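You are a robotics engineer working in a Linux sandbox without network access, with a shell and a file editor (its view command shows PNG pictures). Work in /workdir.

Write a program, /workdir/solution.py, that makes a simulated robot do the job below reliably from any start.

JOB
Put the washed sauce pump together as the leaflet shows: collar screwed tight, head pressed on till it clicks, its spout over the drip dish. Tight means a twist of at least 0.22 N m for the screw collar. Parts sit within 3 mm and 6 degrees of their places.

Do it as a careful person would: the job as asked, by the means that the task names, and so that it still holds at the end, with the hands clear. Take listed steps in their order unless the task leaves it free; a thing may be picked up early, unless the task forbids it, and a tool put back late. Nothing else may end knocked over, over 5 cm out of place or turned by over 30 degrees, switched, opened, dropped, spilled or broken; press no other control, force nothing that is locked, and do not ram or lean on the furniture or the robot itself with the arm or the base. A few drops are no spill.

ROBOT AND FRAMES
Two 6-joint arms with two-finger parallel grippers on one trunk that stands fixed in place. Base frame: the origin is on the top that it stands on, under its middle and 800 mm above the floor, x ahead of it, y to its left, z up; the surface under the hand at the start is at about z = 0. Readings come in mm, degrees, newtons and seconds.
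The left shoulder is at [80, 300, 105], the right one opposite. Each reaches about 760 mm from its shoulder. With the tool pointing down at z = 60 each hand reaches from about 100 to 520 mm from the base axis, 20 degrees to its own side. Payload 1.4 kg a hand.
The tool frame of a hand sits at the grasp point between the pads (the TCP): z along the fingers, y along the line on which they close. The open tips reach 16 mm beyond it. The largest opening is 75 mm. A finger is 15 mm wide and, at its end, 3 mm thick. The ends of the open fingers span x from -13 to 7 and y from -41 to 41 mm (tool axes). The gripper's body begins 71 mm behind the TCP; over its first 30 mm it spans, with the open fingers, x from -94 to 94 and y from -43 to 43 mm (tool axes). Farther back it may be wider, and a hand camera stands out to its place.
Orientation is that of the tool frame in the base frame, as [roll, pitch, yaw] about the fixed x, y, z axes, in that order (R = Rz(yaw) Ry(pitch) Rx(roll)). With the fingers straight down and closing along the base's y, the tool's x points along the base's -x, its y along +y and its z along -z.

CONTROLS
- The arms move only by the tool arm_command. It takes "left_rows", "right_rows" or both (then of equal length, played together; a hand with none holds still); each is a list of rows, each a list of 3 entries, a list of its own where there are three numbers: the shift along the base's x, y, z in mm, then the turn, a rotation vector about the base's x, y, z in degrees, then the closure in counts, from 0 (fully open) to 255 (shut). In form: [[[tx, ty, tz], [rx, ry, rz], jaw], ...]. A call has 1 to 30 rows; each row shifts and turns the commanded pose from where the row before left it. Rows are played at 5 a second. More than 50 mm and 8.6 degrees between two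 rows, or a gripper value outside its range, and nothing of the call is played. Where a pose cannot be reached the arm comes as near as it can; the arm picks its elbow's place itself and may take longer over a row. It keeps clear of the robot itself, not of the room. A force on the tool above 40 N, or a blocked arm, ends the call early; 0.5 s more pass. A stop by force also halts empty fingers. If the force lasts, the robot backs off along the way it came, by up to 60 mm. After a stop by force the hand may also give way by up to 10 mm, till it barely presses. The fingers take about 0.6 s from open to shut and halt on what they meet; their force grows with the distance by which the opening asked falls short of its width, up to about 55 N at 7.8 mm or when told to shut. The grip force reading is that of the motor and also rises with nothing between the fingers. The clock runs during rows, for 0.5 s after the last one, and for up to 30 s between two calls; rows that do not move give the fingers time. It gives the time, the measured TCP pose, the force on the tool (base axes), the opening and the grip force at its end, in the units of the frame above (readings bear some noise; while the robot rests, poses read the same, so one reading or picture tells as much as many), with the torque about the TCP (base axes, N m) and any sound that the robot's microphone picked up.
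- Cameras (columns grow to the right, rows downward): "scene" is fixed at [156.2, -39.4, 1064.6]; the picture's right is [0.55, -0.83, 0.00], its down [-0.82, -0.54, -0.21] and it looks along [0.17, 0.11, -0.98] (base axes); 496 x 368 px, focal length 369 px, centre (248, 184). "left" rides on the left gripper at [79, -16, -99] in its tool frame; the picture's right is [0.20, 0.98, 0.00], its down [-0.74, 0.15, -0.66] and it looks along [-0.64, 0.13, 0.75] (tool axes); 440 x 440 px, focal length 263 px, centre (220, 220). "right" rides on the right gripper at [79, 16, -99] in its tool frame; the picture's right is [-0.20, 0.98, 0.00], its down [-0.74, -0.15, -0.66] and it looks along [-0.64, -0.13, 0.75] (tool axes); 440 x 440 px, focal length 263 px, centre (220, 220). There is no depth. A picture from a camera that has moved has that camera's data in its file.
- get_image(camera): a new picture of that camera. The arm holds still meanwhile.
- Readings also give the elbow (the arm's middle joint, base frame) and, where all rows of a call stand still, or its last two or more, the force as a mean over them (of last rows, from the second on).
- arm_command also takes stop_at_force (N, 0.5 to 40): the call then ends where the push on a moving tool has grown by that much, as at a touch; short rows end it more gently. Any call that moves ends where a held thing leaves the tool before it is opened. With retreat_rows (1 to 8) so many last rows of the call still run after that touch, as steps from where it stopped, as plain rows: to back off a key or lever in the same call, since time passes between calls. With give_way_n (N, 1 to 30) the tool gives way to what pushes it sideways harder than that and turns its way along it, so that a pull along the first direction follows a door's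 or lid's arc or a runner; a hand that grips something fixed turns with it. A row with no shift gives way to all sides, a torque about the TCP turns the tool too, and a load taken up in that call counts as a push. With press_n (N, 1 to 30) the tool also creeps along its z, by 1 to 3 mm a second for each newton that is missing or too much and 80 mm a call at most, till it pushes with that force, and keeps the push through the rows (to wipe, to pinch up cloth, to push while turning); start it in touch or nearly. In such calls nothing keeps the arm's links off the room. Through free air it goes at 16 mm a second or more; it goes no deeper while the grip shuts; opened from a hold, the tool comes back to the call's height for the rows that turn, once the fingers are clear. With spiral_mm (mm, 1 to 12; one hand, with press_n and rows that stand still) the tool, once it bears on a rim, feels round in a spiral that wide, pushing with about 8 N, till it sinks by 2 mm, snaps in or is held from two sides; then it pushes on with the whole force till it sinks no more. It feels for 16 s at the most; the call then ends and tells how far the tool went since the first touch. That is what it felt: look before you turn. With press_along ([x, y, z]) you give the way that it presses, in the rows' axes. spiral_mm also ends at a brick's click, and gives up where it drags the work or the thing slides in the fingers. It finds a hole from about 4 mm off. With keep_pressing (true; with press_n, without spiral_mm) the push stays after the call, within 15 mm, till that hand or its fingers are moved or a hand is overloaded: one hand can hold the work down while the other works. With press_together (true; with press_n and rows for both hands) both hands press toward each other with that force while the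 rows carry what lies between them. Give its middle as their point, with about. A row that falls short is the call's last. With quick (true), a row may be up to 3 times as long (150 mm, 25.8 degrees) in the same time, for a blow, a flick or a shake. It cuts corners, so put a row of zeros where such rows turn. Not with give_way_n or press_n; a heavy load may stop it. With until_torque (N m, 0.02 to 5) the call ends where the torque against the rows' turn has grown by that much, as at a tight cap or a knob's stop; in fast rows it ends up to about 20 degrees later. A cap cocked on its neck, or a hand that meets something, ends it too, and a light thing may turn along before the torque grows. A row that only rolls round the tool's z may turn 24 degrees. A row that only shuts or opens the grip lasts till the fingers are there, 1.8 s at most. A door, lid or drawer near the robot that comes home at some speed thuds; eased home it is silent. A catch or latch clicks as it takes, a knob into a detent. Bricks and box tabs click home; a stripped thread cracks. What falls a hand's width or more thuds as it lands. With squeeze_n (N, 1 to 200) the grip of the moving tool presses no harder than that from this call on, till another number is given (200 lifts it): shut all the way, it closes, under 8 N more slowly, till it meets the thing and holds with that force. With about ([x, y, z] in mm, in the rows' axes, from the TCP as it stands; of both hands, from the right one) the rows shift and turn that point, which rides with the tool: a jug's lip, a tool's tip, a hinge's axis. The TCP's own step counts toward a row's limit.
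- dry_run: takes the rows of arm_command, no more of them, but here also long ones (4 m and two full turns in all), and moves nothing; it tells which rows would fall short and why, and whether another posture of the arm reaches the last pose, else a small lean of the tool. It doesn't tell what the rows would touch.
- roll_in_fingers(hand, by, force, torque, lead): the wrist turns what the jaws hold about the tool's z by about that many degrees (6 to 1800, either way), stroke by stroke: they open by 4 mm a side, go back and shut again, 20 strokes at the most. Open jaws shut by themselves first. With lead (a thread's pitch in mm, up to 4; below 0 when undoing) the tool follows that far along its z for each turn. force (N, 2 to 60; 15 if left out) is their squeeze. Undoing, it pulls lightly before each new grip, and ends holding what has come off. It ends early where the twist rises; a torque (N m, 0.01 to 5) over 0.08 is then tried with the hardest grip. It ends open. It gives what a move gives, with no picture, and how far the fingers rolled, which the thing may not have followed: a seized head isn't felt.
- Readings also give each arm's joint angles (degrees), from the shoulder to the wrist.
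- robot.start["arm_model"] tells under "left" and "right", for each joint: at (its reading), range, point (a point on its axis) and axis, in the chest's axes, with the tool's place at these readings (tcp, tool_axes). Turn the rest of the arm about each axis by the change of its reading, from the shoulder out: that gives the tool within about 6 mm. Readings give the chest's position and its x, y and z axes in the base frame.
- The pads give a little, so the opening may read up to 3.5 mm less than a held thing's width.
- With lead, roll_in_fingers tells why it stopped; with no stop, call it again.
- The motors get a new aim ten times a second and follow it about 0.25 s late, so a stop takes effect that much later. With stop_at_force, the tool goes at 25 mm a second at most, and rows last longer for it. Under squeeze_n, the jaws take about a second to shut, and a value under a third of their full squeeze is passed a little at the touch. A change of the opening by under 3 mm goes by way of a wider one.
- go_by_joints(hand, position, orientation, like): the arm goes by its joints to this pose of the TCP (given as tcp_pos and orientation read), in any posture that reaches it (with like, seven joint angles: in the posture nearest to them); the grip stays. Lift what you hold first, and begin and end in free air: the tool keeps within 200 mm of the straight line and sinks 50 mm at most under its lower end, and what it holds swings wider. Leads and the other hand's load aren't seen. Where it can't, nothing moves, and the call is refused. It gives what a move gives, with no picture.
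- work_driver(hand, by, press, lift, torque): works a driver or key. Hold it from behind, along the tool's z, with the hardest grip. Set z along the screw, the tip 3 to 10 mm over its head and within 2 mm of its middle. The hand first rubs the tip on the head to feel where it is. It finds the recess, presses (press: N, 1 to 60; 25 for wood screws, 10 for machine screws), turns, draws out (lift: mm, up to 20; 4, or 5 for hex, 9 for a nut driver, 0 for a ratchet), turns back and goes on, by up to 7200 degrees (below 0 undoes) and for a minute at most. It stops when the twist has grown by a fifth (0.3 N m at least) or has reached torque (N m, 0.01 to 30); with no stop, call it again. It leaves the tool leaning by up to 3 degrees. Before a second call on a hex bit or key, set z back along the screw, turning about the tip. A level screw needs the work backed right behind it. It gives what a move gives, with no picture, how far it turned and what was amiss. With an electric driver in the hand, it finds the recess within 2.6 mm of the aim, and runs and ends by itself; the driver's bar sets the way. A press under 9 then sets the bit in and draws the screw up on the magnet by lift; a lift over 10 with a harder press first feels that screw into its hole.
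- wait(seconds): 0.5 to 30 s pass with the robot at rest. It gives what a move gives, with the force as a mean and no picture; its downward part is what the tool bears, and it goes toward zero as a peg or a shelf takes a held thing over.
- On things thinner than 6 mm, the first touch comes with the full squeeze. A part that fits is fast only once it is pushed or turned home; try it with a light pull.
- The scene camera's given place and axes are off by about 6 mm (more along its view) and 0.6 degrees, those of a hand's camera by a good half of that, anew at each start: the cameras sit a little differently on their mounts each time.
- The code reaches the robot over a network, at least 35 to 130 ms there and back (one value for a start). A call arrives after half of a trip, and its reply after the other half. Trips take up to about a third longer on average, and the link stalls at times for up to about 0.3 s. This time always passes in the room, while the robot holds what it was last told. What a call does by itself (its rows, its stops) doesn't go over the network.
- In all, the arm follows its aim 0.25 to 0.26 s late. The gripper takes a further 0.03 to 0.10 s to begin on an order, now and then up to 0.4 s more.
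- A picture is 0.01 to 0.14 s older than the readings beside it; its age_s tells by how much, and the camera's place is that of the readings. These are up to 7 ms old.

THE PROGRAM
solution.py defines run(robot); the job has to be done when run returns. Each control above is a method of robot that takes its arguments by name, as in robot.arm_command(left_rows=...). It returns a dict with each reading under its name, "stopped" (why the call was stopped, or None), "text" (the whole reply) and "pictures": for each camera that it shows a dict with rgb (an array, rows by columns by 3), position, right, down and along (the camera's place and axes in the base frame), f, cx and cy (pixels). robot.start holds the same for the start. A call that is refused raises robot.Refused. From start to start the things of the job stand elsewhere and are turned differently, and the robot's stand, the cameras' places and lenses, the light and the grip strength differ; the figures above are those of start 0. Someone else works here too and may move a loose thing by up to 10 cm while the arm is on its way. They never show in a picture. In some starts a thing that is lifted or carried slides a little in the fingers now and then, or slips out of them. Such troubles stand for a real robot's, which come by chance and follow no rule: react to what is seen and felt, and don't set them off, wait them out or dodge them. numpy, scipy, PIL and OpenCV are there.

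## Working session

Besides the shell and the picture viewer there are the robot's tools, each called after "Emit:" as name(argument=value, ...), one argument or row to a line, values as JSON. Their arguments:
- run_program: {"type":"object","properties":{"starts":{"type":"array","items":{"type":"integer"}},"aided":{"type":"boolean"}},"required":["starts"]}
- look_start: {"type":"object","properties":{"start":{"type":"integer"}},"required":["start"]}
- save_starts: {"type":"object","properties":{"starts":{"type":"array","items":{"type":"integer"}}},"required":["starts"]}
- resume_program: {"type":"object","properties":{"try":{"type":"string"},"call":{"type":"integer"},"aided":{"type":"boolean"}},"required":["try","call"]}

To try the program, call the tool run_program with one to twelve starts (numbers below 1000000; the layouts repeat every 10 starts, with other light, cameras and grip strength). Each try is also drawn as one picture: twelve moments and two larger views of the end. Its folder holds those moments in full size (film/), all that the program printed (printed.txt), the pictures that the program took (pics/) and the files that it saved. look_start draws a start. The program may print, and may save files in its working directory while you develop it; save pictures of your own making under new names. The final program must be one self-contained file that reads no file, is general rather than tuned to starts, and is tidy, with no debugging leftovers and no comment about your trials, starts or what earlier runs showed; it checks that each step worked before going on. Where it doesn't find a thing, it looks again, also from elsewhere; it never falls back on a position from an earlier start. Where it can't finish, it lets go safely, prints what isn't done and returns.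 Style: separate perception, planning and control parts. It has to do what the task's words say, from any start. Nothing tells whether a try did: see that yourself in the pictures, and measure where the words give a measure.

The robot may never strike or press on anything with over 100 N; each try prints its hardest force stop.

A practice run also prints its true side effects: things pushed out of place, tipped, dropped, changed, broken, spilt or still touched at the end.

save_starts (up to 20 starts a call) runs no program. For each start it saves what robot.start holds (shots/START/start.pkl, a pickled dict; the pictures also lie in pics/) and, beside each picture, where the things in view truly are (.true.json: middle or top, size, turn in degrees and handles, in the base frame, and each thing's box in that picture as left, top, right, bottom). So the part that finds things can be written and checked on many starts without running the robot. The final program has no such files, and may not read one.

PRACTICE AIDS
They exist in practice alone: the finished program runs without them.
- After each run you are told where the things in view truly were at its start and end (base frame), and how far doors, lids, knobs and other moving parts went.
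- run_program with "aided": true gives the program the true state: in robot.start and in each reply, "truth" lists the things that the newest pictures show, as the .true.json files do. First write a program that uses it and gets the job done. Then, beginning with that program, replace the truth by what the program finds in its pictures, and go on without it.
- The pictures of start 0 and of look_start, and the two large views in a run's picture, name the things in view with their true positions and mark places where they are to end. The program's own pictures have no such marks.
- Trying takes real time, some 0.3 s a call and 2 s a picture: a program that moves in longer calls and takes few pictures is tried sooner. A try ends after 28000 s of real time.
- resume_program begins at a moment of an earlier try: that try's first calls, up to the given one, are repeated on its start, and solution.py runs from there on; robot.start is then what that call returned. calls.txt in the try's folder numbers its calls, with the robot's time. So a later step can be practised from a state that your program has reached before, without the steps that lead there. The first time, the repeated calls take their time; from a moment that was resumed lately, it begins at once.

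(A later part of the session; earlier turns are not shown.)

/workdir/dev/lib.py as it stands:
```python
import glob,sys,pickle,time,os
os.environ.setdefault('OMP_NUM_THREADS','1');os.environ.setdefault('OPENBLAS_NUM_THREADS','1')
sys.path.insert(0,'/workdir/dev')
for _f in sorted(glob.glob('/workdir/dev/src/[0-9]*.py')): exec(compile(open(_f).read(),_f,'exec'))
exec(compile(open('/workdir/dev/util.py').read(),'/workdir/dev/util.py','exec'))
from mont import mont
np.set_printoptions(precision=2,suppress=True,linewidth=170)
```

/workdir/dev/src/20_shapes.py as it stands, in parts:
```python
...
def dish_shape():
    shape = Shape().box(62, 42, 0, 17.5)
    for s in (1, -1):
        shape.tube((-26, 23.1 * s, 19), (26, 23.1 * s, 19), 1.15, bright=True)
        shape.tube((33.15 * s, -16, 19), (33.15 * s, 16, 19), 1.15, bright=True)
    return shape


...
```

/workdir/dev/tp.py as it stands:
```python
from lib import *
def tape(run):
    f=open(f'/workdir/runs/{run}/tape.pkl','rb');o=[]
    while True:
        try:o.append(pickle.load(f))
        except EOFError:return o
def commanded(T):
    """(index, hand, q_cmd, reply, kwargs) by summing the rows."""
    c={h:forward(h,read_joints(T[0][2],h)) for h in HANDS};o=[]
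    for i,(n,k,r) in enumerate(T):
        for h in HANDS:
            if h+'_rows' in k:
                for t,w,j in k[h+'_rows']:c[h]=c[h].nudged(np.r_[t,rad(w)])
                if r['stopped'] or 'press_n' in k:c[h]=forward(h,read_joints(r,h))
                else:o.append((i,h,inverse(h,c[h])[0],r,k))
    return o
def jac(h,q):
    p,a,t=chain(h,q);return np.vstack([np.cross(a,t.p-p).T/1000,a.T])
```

```bash
cd /workdir/dev; sed -i 's/shape.tube((-26, 23.1 \* s, 19), (26, 23.1 \* s, 19)/shape.tube((-26, 23.1 * s, 20), (26, 23.1 * s, 20)/; s/shape.tube((33.15 \* s, -16, 19), (33.15 \* s, 16, 19)/shape.tube((33 * s, -16, 20), (33 * s, 16, 20)/' src/20_shapes.py; n=$(grep -n "screw_collar" ../runs/007_start3/trace.txt | head -1 | cut -d: -f1); sed -n "$((n-22)),$((n+16))p" ../runs/007_start3/trace.txt | cut -c1-210; echo ...; m=$(grep -n "fit head" ../runs/007_start3/trace.txt | head -1 | cut -d: -f1); sed -n "$((m-26)),$((m+1))p" ../runs/007_start3/trace.txt | cut -c1-260
```

```text
240  454    . r 7 at (363.7 -95.7 185.5) lag (-0.7 1.1 14.0) (1.4 -1.7 -0.2) F (-4.1 -1.9 2.8) T (-0.05 0.13 0.06) gap 50.5 57.0   
241  456    . r 7 at (364.2 -96.2 182.5) lag (-0.7 1.3 14.3) (1.2 -1.8 0.1) F (-3.3 -2.1 3.9) T (-0.06 -0.20 0.00) gap 50.4 57.1   
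241  456   -> sink True collar@(-0.3 -0.7 0.4)(-1.8 1.2)0 
242  456   look r boar:0.71/52 lid:0.87/83 stan:0.71/65 head:NO coll:0.83/65~(0.3 0.0 -0.1 3.1)
243  456   look l lid:0.65/46 coll:0.69/32
243  456   release collar@(-0.1 -0.4 1.1)(0.9 0.1)-0 lid
244  458    . r 6 at (364.3 -95.9 183.2) lag (-0.6 1.5 14.5) (1.2 -2.0 0.2) F (-0.1 -0.8 0.0) T (0.00 0.01 -0.03) gap 74.7 0.0   
245  461    . r 11 at (352.4 -111.9 213.4) lag (-0.6 -0.4 1.1) (0.1 -0.1 -0.3) F (-1.5 -0.8 -1.3) T (-0.01 0.00 -0.02) gap 74.7 0.2   
245  461   -> release None collar 
246  461   look r boar:0.72/57 lid:0.85/89 stan:0.84/64 head:NO pist:0.72/40 coll:0.77/91
247  461   look l lid:0.69/45 pist:0.72/39 coll:0.71/73
247  461  -> insert None collar 
247  461   truth stand [355.0, -119.0, 98.0] -25.0 0 belief off (-1.2 -1.0 1.8) rel (354.4 -118.8 49.9)(1.3 -0.6)-24
247  461   truth lid [368.0, -91.0, 154.0] 155.0 0 belief off (-0.1 -0.2 0.1) rel (0.9 33.1 89.0)(-1.2 0.1)179
247  461   truth barrel [369.0, -91.0, 127.0] 110.0 0 belief off (-0.2 -0.3 0.5) rel (-0.8 0.2 -56.2)(0.4 -0.1)-40
247  461   truth ball [369.0, -92.0, 94.0] 20.0 5
247  461   truth spring [370.0, -90.0, 123.0] 57.0 0
247  461   truth piston [369.0, -92.0, 181.0] -101.0 0 belief off (0.1 -0.0 0.2) rel (-0.3 0.3 60.2)(0.0 -0.6)150
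247  461   truth dish [335.0, -166.0, 66.0] -25.0 0 belief off (-0.9 -0.2 0.3) rel (1.1 -51.3 7.8)(-0.7 -0.2)-1
247  461   truth collar [368.0, -91.0, 175.0] 14.0 0 belief off (0.2 0.1 1.0) rel (-0.1 -0.3 26.3)(1.1 -0.0)-140
247  461   truth head [328.0, 222.0, 80.0] -6.0 1 belief off (0.2 -0.1 0.4) rel (332.9 255.3 64.4)(0.6 -1.6)-7
247  461   truth board [344.0, 155.0, 66.0] -96.0 0 belief off (0.4 0.0 -0.1) rel (344.4 155.0 47.9)(0.0 0.0)-96
247  461 screw_collar
247  461  plan_strokes .
247  461  -> plan_strokes [right,-0.63,5.24,3.14] 0.0s
248  466  . l 17 at (269.0 402.3 266.8) lag (1.9 0.7 4.7) (0.2 -0.7 0.3) F (0.9 -0.7 1.7) T (0.02 -0.04 0.02) gap 31.8 0.0   
249  468  . r 12 at (369.6 -118.2 210.2) lag (-0.6 -0.1 1.3) (-0.0 -0.1 -0.3) F (-1.2 0.4 -0.4) T (0.01 -0.01 -0.02) gap 74.7 0.0   
250  472  . r 14 at (369.5 -97.4 181.8) lag (1.1 -0.1 0.8) (0.1 0.0 -0.2) F (1.7 0.3 0.9) T (0.01 0.05 -0.03) gap 74.7 0.0   
251  474  . r 3 at (368.4 -97.3 182.1) lag (-1.1 0.1 0.3) (-0.0 0.1 0.1) F (-1.2 -0.6 -0.7) T (0.01 -0.07 -0.03) gap 50.2 58.0   
252  474  . r 1 at (367.6 -96.5 182.0) lag (-0.8 0.7 7.0) (0.6 -0.2 -0.6) F (4.6 0.6 6.8) T (-0.26 0.45 0.07) gap 50.2 57.8   
253  479  . r 18 at (363.8 -89.9 181.3) lag (1.3 -1.1 6.4) (-0.3 -1.1 0.7) F (-0.9 -1.3 0.7) T (-0.23 -0.09 0.07) gap 50.6 58.1 {'until_torque': 0.3}  
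254  479  look r lid:0.88/85 dish:0.93/57 pist:NO coll:0.71/73~(0.1 0.3 -1.1 0.9)
255  480  . r 3 at (361.6 -88.3 178.6) lag (-0.3 -0.5 3.7) (-0.2 -0.5 0.2) F (-0.8 -0.1 -0.4) T (0.00 0.01 0.01) gap 75.0 0.0   
256  486  . r 26 at (368.8 -98.4 179.9) lag (-0.8 -0.4 -0.1) (0.1 -0.1 0.1) F (-3.3 0.5 -1.3) T (-0.02 0.01 -0.07) gap 75.0 0.0   
257  488  . r 3 at (368.3 -98.0 180.5) lag (-0.5 0.4 0.6) (0.0 0.0 0.1) F (-1.2 -0.8 -0.2) T (-0.03 0.03 0.05) gap 50.2 58.4   
258  489  . r 1 at (368.6 -98.4 180.4) lag (-0.5 -1.2 6.4) (0.2 -0.1 -0.4) F (4.9 0.6 6.7) T (-0.37 0.24 0.05) gap 50.2 58.0   
259  493  . r 18 at (362.9 -88.9 180.0) lag (-0.5 -0.2 5.9) (-0.0 -0.9 1.1) F (0.1 -1.0 2.1) T (-0.27 -0.01 0.04) gap 50.2 57.2 {'until_torque': 0.3}  
260  493  look r lid:0.92/83 stan:0.89/18 dish:0.67/57 pist:NO coll:0.82/65
261  495  . r 3 at (363.0 -87.9 176.5) lag (-0.5 0.5 2.3) (0.1 -0.4 0.3) F (0.5 0.5 0.8) T (0.00 -0.05 0.00) gap 75.1 0.1   
...
297  580  . r 3 at (364.8 -88.9 171.9) lag (0.2 -0.1 3.0) (0.3 -0.4 0.1) F (-1.1 -0.8 0.3) T (0.03 -0.01 0.01) gap 74.9 0.0   
298  585  . r 26 at (368.5 -95.4 172.4) lag (-0.6 0.0 -1.0) (-0.2 0.1 0.1) F (0.9 0.4 0.6) T (0.01 0.02 0.04) gap 74.9 0.0   
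299  587  . r 3 at (368.9 -95.3 172.4) lag (0.4 0.1 0.0) (0.0 -0.0 0.0) F (0.7 0.2 0.4) T (-0.06 -0.01 0.02) gap 49.8 57.1   
300  588  . r 1 at (368.6 -95.2 172.8) lag (-0.8 0.8 5.4) (0.2 -0.2 -0.2) F (6.0 1.9 6.5) T (-0.27 0.38 0.06) gap 49.8 57.9   
301  592  . r 18 at (363.9 -87.4 171.8) lag (0.4 0.1 4.3) (0.5 -0.7 -0.3) F (-2.2 -3.0 -0.1) T (0.09 -0.22 0.05) gap 49.8 57.7 {'until_torque': 0.3}  
302  592  look r lid:0.91/76 stan:1.00/17 dish:0.83/53 coll:0.69/65
303  594  . r 3 at (363.2 -88.2 170.1) lag (-0.4 -0.5 2.4) (0.1 -0.3 -0.3) F (0.7 -1.2 0.6) T (0.00 0.01 0.02) gap 74.9 0.0   
304  599  . r 26 at (368.3 -95.9 172.9) lag (-0.4 -0.3 0.7) (-0.0 -0.2 0.2) F (-1.1 0.0 -1.0) T (0.00 0.02 0.01) gap 74.9 0.0   
305  601  . r 3 at (368.4 -95.9 173.0) lag (0.1 0.0 0.1) (-0.0 0.1 -0.1) F (0.6 0.2 0.8) T (0.02 -0.12 0.02) gap 49.9 57.6   
306  602  . r 1 at (368.8 -96.8 172.8) lag (0.0 -1.0 6.5) (0.3 -0.2 -0.2) F (0.7 0.4 3.7) T (-0.40 0.11 -0.02) gap 49.9 57.6   
307  603  . r 18 at (366.7 -95.9 172.9) lag (4.3 -7.8 8.0) (1.0 -3.5 106.3) F (-3.6 -0.1 0.1) T (0.00 -0.21 -0.26) gap 49.9 58.3 {'until_torque': 0.3} stopped in row 4 (right hand): the torque grew by the amount asked; the commanded pose is now the measured on
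308  603  look r boar:0.75/55 lid:0.85/81 stan:0.87/60~(0.9 -0.0 -1.5 1.1) head:NO pist:NO coll:0.70/64
309  605  . r 3 at (366.5 -96.3 173.2) lag (-0.0 -0.1 0.1) (0.1 -0.1 0.2) F (0.8 0.1 0.5) T (-0.03 -0.01 -0.03) gap 74.6 0.1   
310  608  . r 12 at (368.0 -96.2 172.4) lag (-0.5 0.6 0.6) (-0.0 -0.1 1.0) F (-0.7 -0.2 -0.3) T (0.01 -0.04 0.01) gap 74.6 0.1   
311  610  . r 3 at (368.0 -96.2 172.5) lag (0.0 0.0 0.1) (-0.0 -0.0 0.0) F (0.0 -0.6 1.5) T (0.00 -0.08 0.06) gap 50.9 58.2   
312  610  . r 1 at (366.9 -96.1 172.7) lag (-1.5 0.7 6.9) (0.4 -0.4 -0.0) F (6.4 0.9 6.5) T (-0.17 0.56 0.36) gap 50.9 57.9   
313  612  . r 18 at (367.3 -96.0 172.6) lag (5.2 -6.8 8.2) (-0.7 -5.0 116.8) F (-0.8 -0.3 -0.1) T (-0.09 -0.07 -0.22) gap 50.9 57.6 {'until_torque': 0.44999999999999996} stopped in row 3 (right hand): the torque grew by the amount asked; the commanded pose is 
314  612  look r boar:0.69/36 lid:0.86/79 stan:0.79/66~(-0.0 1.0 -0.0 0.5) pist:NO coll:0.78/63
315  614  . r 3 at (367.0 -97.1 172.4) lag (-0.2 -1.0 -0.0) (-0.2 -0.1 0.5) F (-0.6 -1.1 -0.5) T (0.00 -0.01 -0.01) gap 75.0 0.0   
316  616  . r 11 at (367.4 -97.0 172.8) lag (-0.8 -0.2 0.8) (0.0 -0.3 0.9) F (-0.7 -0.8 0.0) T (0.01 0.00 0.01) gap 75.0 0.0   
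317  618  . r 3 at (367.5 -97.1 172.9) lag (0.1 -0.1 0.1) (0.0 0.0 0.0) F (-1.3 -0.7 0.2) T (0.00 -0.01 0.08) gap 50.8 57.7   
318  619  . r 1 at (368.2 -98.4 172.6) lag (0.0 -1.8 6.7) (0.2 -0.4 -0.0) F (-3.3 -1.9 1.5) T (-0.31 0.27 0.23) gap 50.8 57.9   
319  620  . r 18 at (367.8 -95.7 172.3) lag (5.9 -6.7 7.8) (-1.2 -6.2 118.6) F (-3.0 -0.3 -0.4) T (0.13 -0.32 -0.29) gap 50.9 57.9 {'until_torque': 0.6} stopped in row 3 (right hand): the torque grew by the amount asked; the commanded pose is now the measured 
320  620  look r boar:NO lid:0.71/78 stan:0.76/68 pist:NO coll:0.75/64
321  622  . r 3 at (367.3 -96.3 172.4) lag (-0.1 -0.6 0.3) (-0.3 0.1 0.2) F (1.0 0.1 0.4) T (0.02 -0.02 0.00) gap 75.0 0.0   
322  624  . r 10 at (366.5 -118.4 200.3) lag (-1.7 -0.9 -0.1) (-0.6 0.4 0.4) F (-0.9 0.4 -0.4) T (-0.01 -0.05 -0.01) gap 75.0 0.1   
322  624 fit head
322  624  plan_transfer head 0
```

```bash
cd /workdir/dev; python3 - <<'E'
from tp import *
T=tape('007_start3')
for i,(n,k,r) in enumerate(T):
    if 'until_torque' in k and r['stopped']: print(i,r['text'][:900]);print(r.keys());break
C=commanded(T)
E
cat exp5.py; tail -22 ../runs/008_start8/trace.txt | cut -c1-200
```

```text
307 t: 603.2
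left_tcp_pos: [271.2, 400.5, 263.9]
left_orientation: [-179.9, 35.5, -164.6]
left_wrist_force: [0.7, -0.2, -0.4]
left_wrist_torque: [0.02, -0.05, 0.02]
left_finger_gap: 31.8
left_finger_force: 0.0
left_joint angles: [-29.1, -22.3, 0.0, 93.4, 74.2, 82.0, -11.2]
left_elbow: [-9.7, 262.5, 349.0]
right_tcp_pos: [367.9, -93.0, 174.2]
right_orientation: [179.5, 38.2, -99.1]
right_wrist_force: [-3.6, -0.1, 0.1]
right_wrist_torque: [0.0, -0.21, -0.26]
right_finger_gap: 49.9
right_finger_force: 58.3
right_joint angles: [25.0, 6.5, 0.0, 89.8, 60.3, 58.9, -49.5]
right_elbow: [103.8, -279.2, 368.6]
right joints allow a turn about the tool's z of: [180.0, -60.0]
chest position: [-0.1, 0.1, 105.1]
chest axes: [[1.0, 0.0, 0.0], [0.0, 1.0, 0.0], [0.0, 0.0, 1.0]]
stopped in row 4 (right hand): the torque grew by the amount asked; the commanded pose is now the measured one
dict_keys(['stopped', 'text', 't', 'left_tcp_pos', 'left_orientation', 'left_wrist_force', 'left_wrist_torque', 'left_finger_gap', 'left_finger_force', 'left_joint angles', 'left_elbow', 'right_tcp_pos', 'right_orientation', 'right_wrist_force', 'right_wrist_torque', 'right_finger_gap', 'right_finger_force', 'right_joint angles', 'right_elbow', "right joints allow a turn about the tool's z of", 'chest position', 'chest axes', 'stopped in row 4 (right hand)', 'truth', 'pictures'])
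def real_run(robot):
    job=Job(robot);A,B=job.arms,job.belief;B.put('board',standing(292,90,48,rad(-90)),spread(1,1))
    for h in HANDS:A.rise(h)
    out=[]
    for h,hd,lean in(('left',-40,-30),('right',50,-45)):
        t=Pose((325,60,150),tool_axes(rad(hd),rad(lean)));A.travel(h,inverse(h,t)[0],0)
        A.glide(h,t.moved(-60*UP));A.play(h,A.line(h,t.moved(-100*UP),3)) 
        q0=B.joints[h].copy();p,a,tt=chain(h,q0);J=np.cross(a,tt.p+14*tt.axis-p)/1000
        K=np.array([80,80,80,20,10,10.])
        for F in list(range(0,33,4))+[16,0]:
            qc=q0+J@(-F*UP)/K
            try:A.play(h,np.vstack([np.linspace(A.aim[h],qc,5)[1:],qc,qc,qc]))
            except Stopped as e:print(h,F,e);break
            r=A.reply;out.append((h,F,qc,B.joints[h].copy(),r[h+'_mean force'],r[h+'_wrist_torque']))
        A.rest(h);A.glide(h,forward(h,A.aim[h]).moved(90*UP));A.park(h)
    pickle.dump(out,open('out.pkl','wb'))
 19   49 . r 22 at (324.1 57.1 149.2) lag (-0.9 -2.9 -0.8) (-0.3 0.3 0.1) F (0.4 -0.9 -0.3) T (-0.02 0.00 0.04) gap 0.1 38.0   
 20   51 . r 8 at (324.1 60.0 92.2) lag (-0.9 0.0 2.2) (0.2 0.0 0.1) F (-0.1 0.8 1.2) T (-0.02 0.03 0.01) gap 0.1 37.5   
 21   55 . r 16 at (325.7 61.6 55.6) lag (0.7 1.6 5.6) (0.4 -0.1 -0.1) F (-1.7 -1.5 0.0) T (0.01 -0.03 0.03) gap 0.1 38.1   
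 22   57 . r 7 at (326.2 62.0 55.7) lag (0.5 0.4 0.1) (0.2 -0.1 0.1) F (-0.3 -0.7 -2.0) T (0.04 -0.07 -0.02) gap 0.1 38.4   
 23   59 . r 7 at (326.6 62.6 55.0) lag (9.0 11.7 19.4) (3.3 -2.7 -0.0) F (0.4 0.5 3.5) T (-0.03 -0.01 -0.04) gap 0.1 38.1   
 24   61 . r 7 at (328.0 63.9 54.2) lag (19.0 24.6 37.6) (7.1 -5.3 0.0) F (-0.5 -0.1 6.1) T (0.02 -0.03 -0.03) gap 0.1 38.6   
 25   63 . r 7 at (329.2 64.5 53.2) lag (29.4 37.5 54.3) (10.7 -8.2 -0.1) F (-0.8 -0.2 9.5) T (0.11 -0.06 0.00) gap 0.1 37.8   
 26   65 . r 7 at (328.2 64.5 52.0) lag (38.2 50.6 69.6) (13.8 -10.6 0.0) F (-0.9 -1.5 14.0) T (-0.30 0.24 0.13) gap 0.1 38.1   
 27   67 . r 7 at (328.0 63.8 51.2) lag (48.1 63.6 84.0) (16.9 -13.0 0.1) F (0.0 -1.1 19.7) T (-0.74 0.66 0.14) gap 0.1 38.3   
 28   69 . r 7 at (331.1 69.4 57.0) lag (61.8 83.4 103.8) (22.2 -16.1 -0.1) F (-0.6 -0.7 1.5) T (0.09 0.00 0.00) gap 0.1 37.9  stopped in row 7 (right hand): the arm was blocked (hand on something out
 29   72 . r 11 at (326.7 60.9 130.0) lag (-4.4 -8.5 -17.0) (-3.1 1.6 0.1) F (-0.6 -0.4 -1.6) T (0.01 -0.02 0.01) gap 0.1 38.2   
 30   77 . r 23 at (246.1 -408.8 246.5) lag (-3.9 -8.8 -13.5) (0.4 3.3 0.1) F (0.5 0.6 -1.8) T (0.00 0.00 -0.02) gap 0.1 38.2   
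 30   77   truth stand [255.0, -137.0, 98.0] -88.0 0
 30   77   truth lid [377.0, 163.0, 69.0] -151.0 0
 30   77   truth barrel [438.0, -104.0, 92.0] 124.0 0
 30   77   truth spring [265.0, 278.0, 68.0] 178.0 0
 30   77   truth piston [458.0, -32.0, 86.0] 66.0 0
 30   77   truth dish [202.0, 150.0, 64.0] -90.0 0
 30   77   truth collar [194.0, 254.0, 58.0] 56.0 0
 30   77   truth head [270.0, 154.0, 80.0] 0.0 1
 30   77   truth board [292.0, 90.0, 66.0] -90.0 0 belief off (0.0 0.0 0.0) rel (292.0 90.0 48.0)(0.0 0.0)-90
 30   77 END cpu 0.479957863
```

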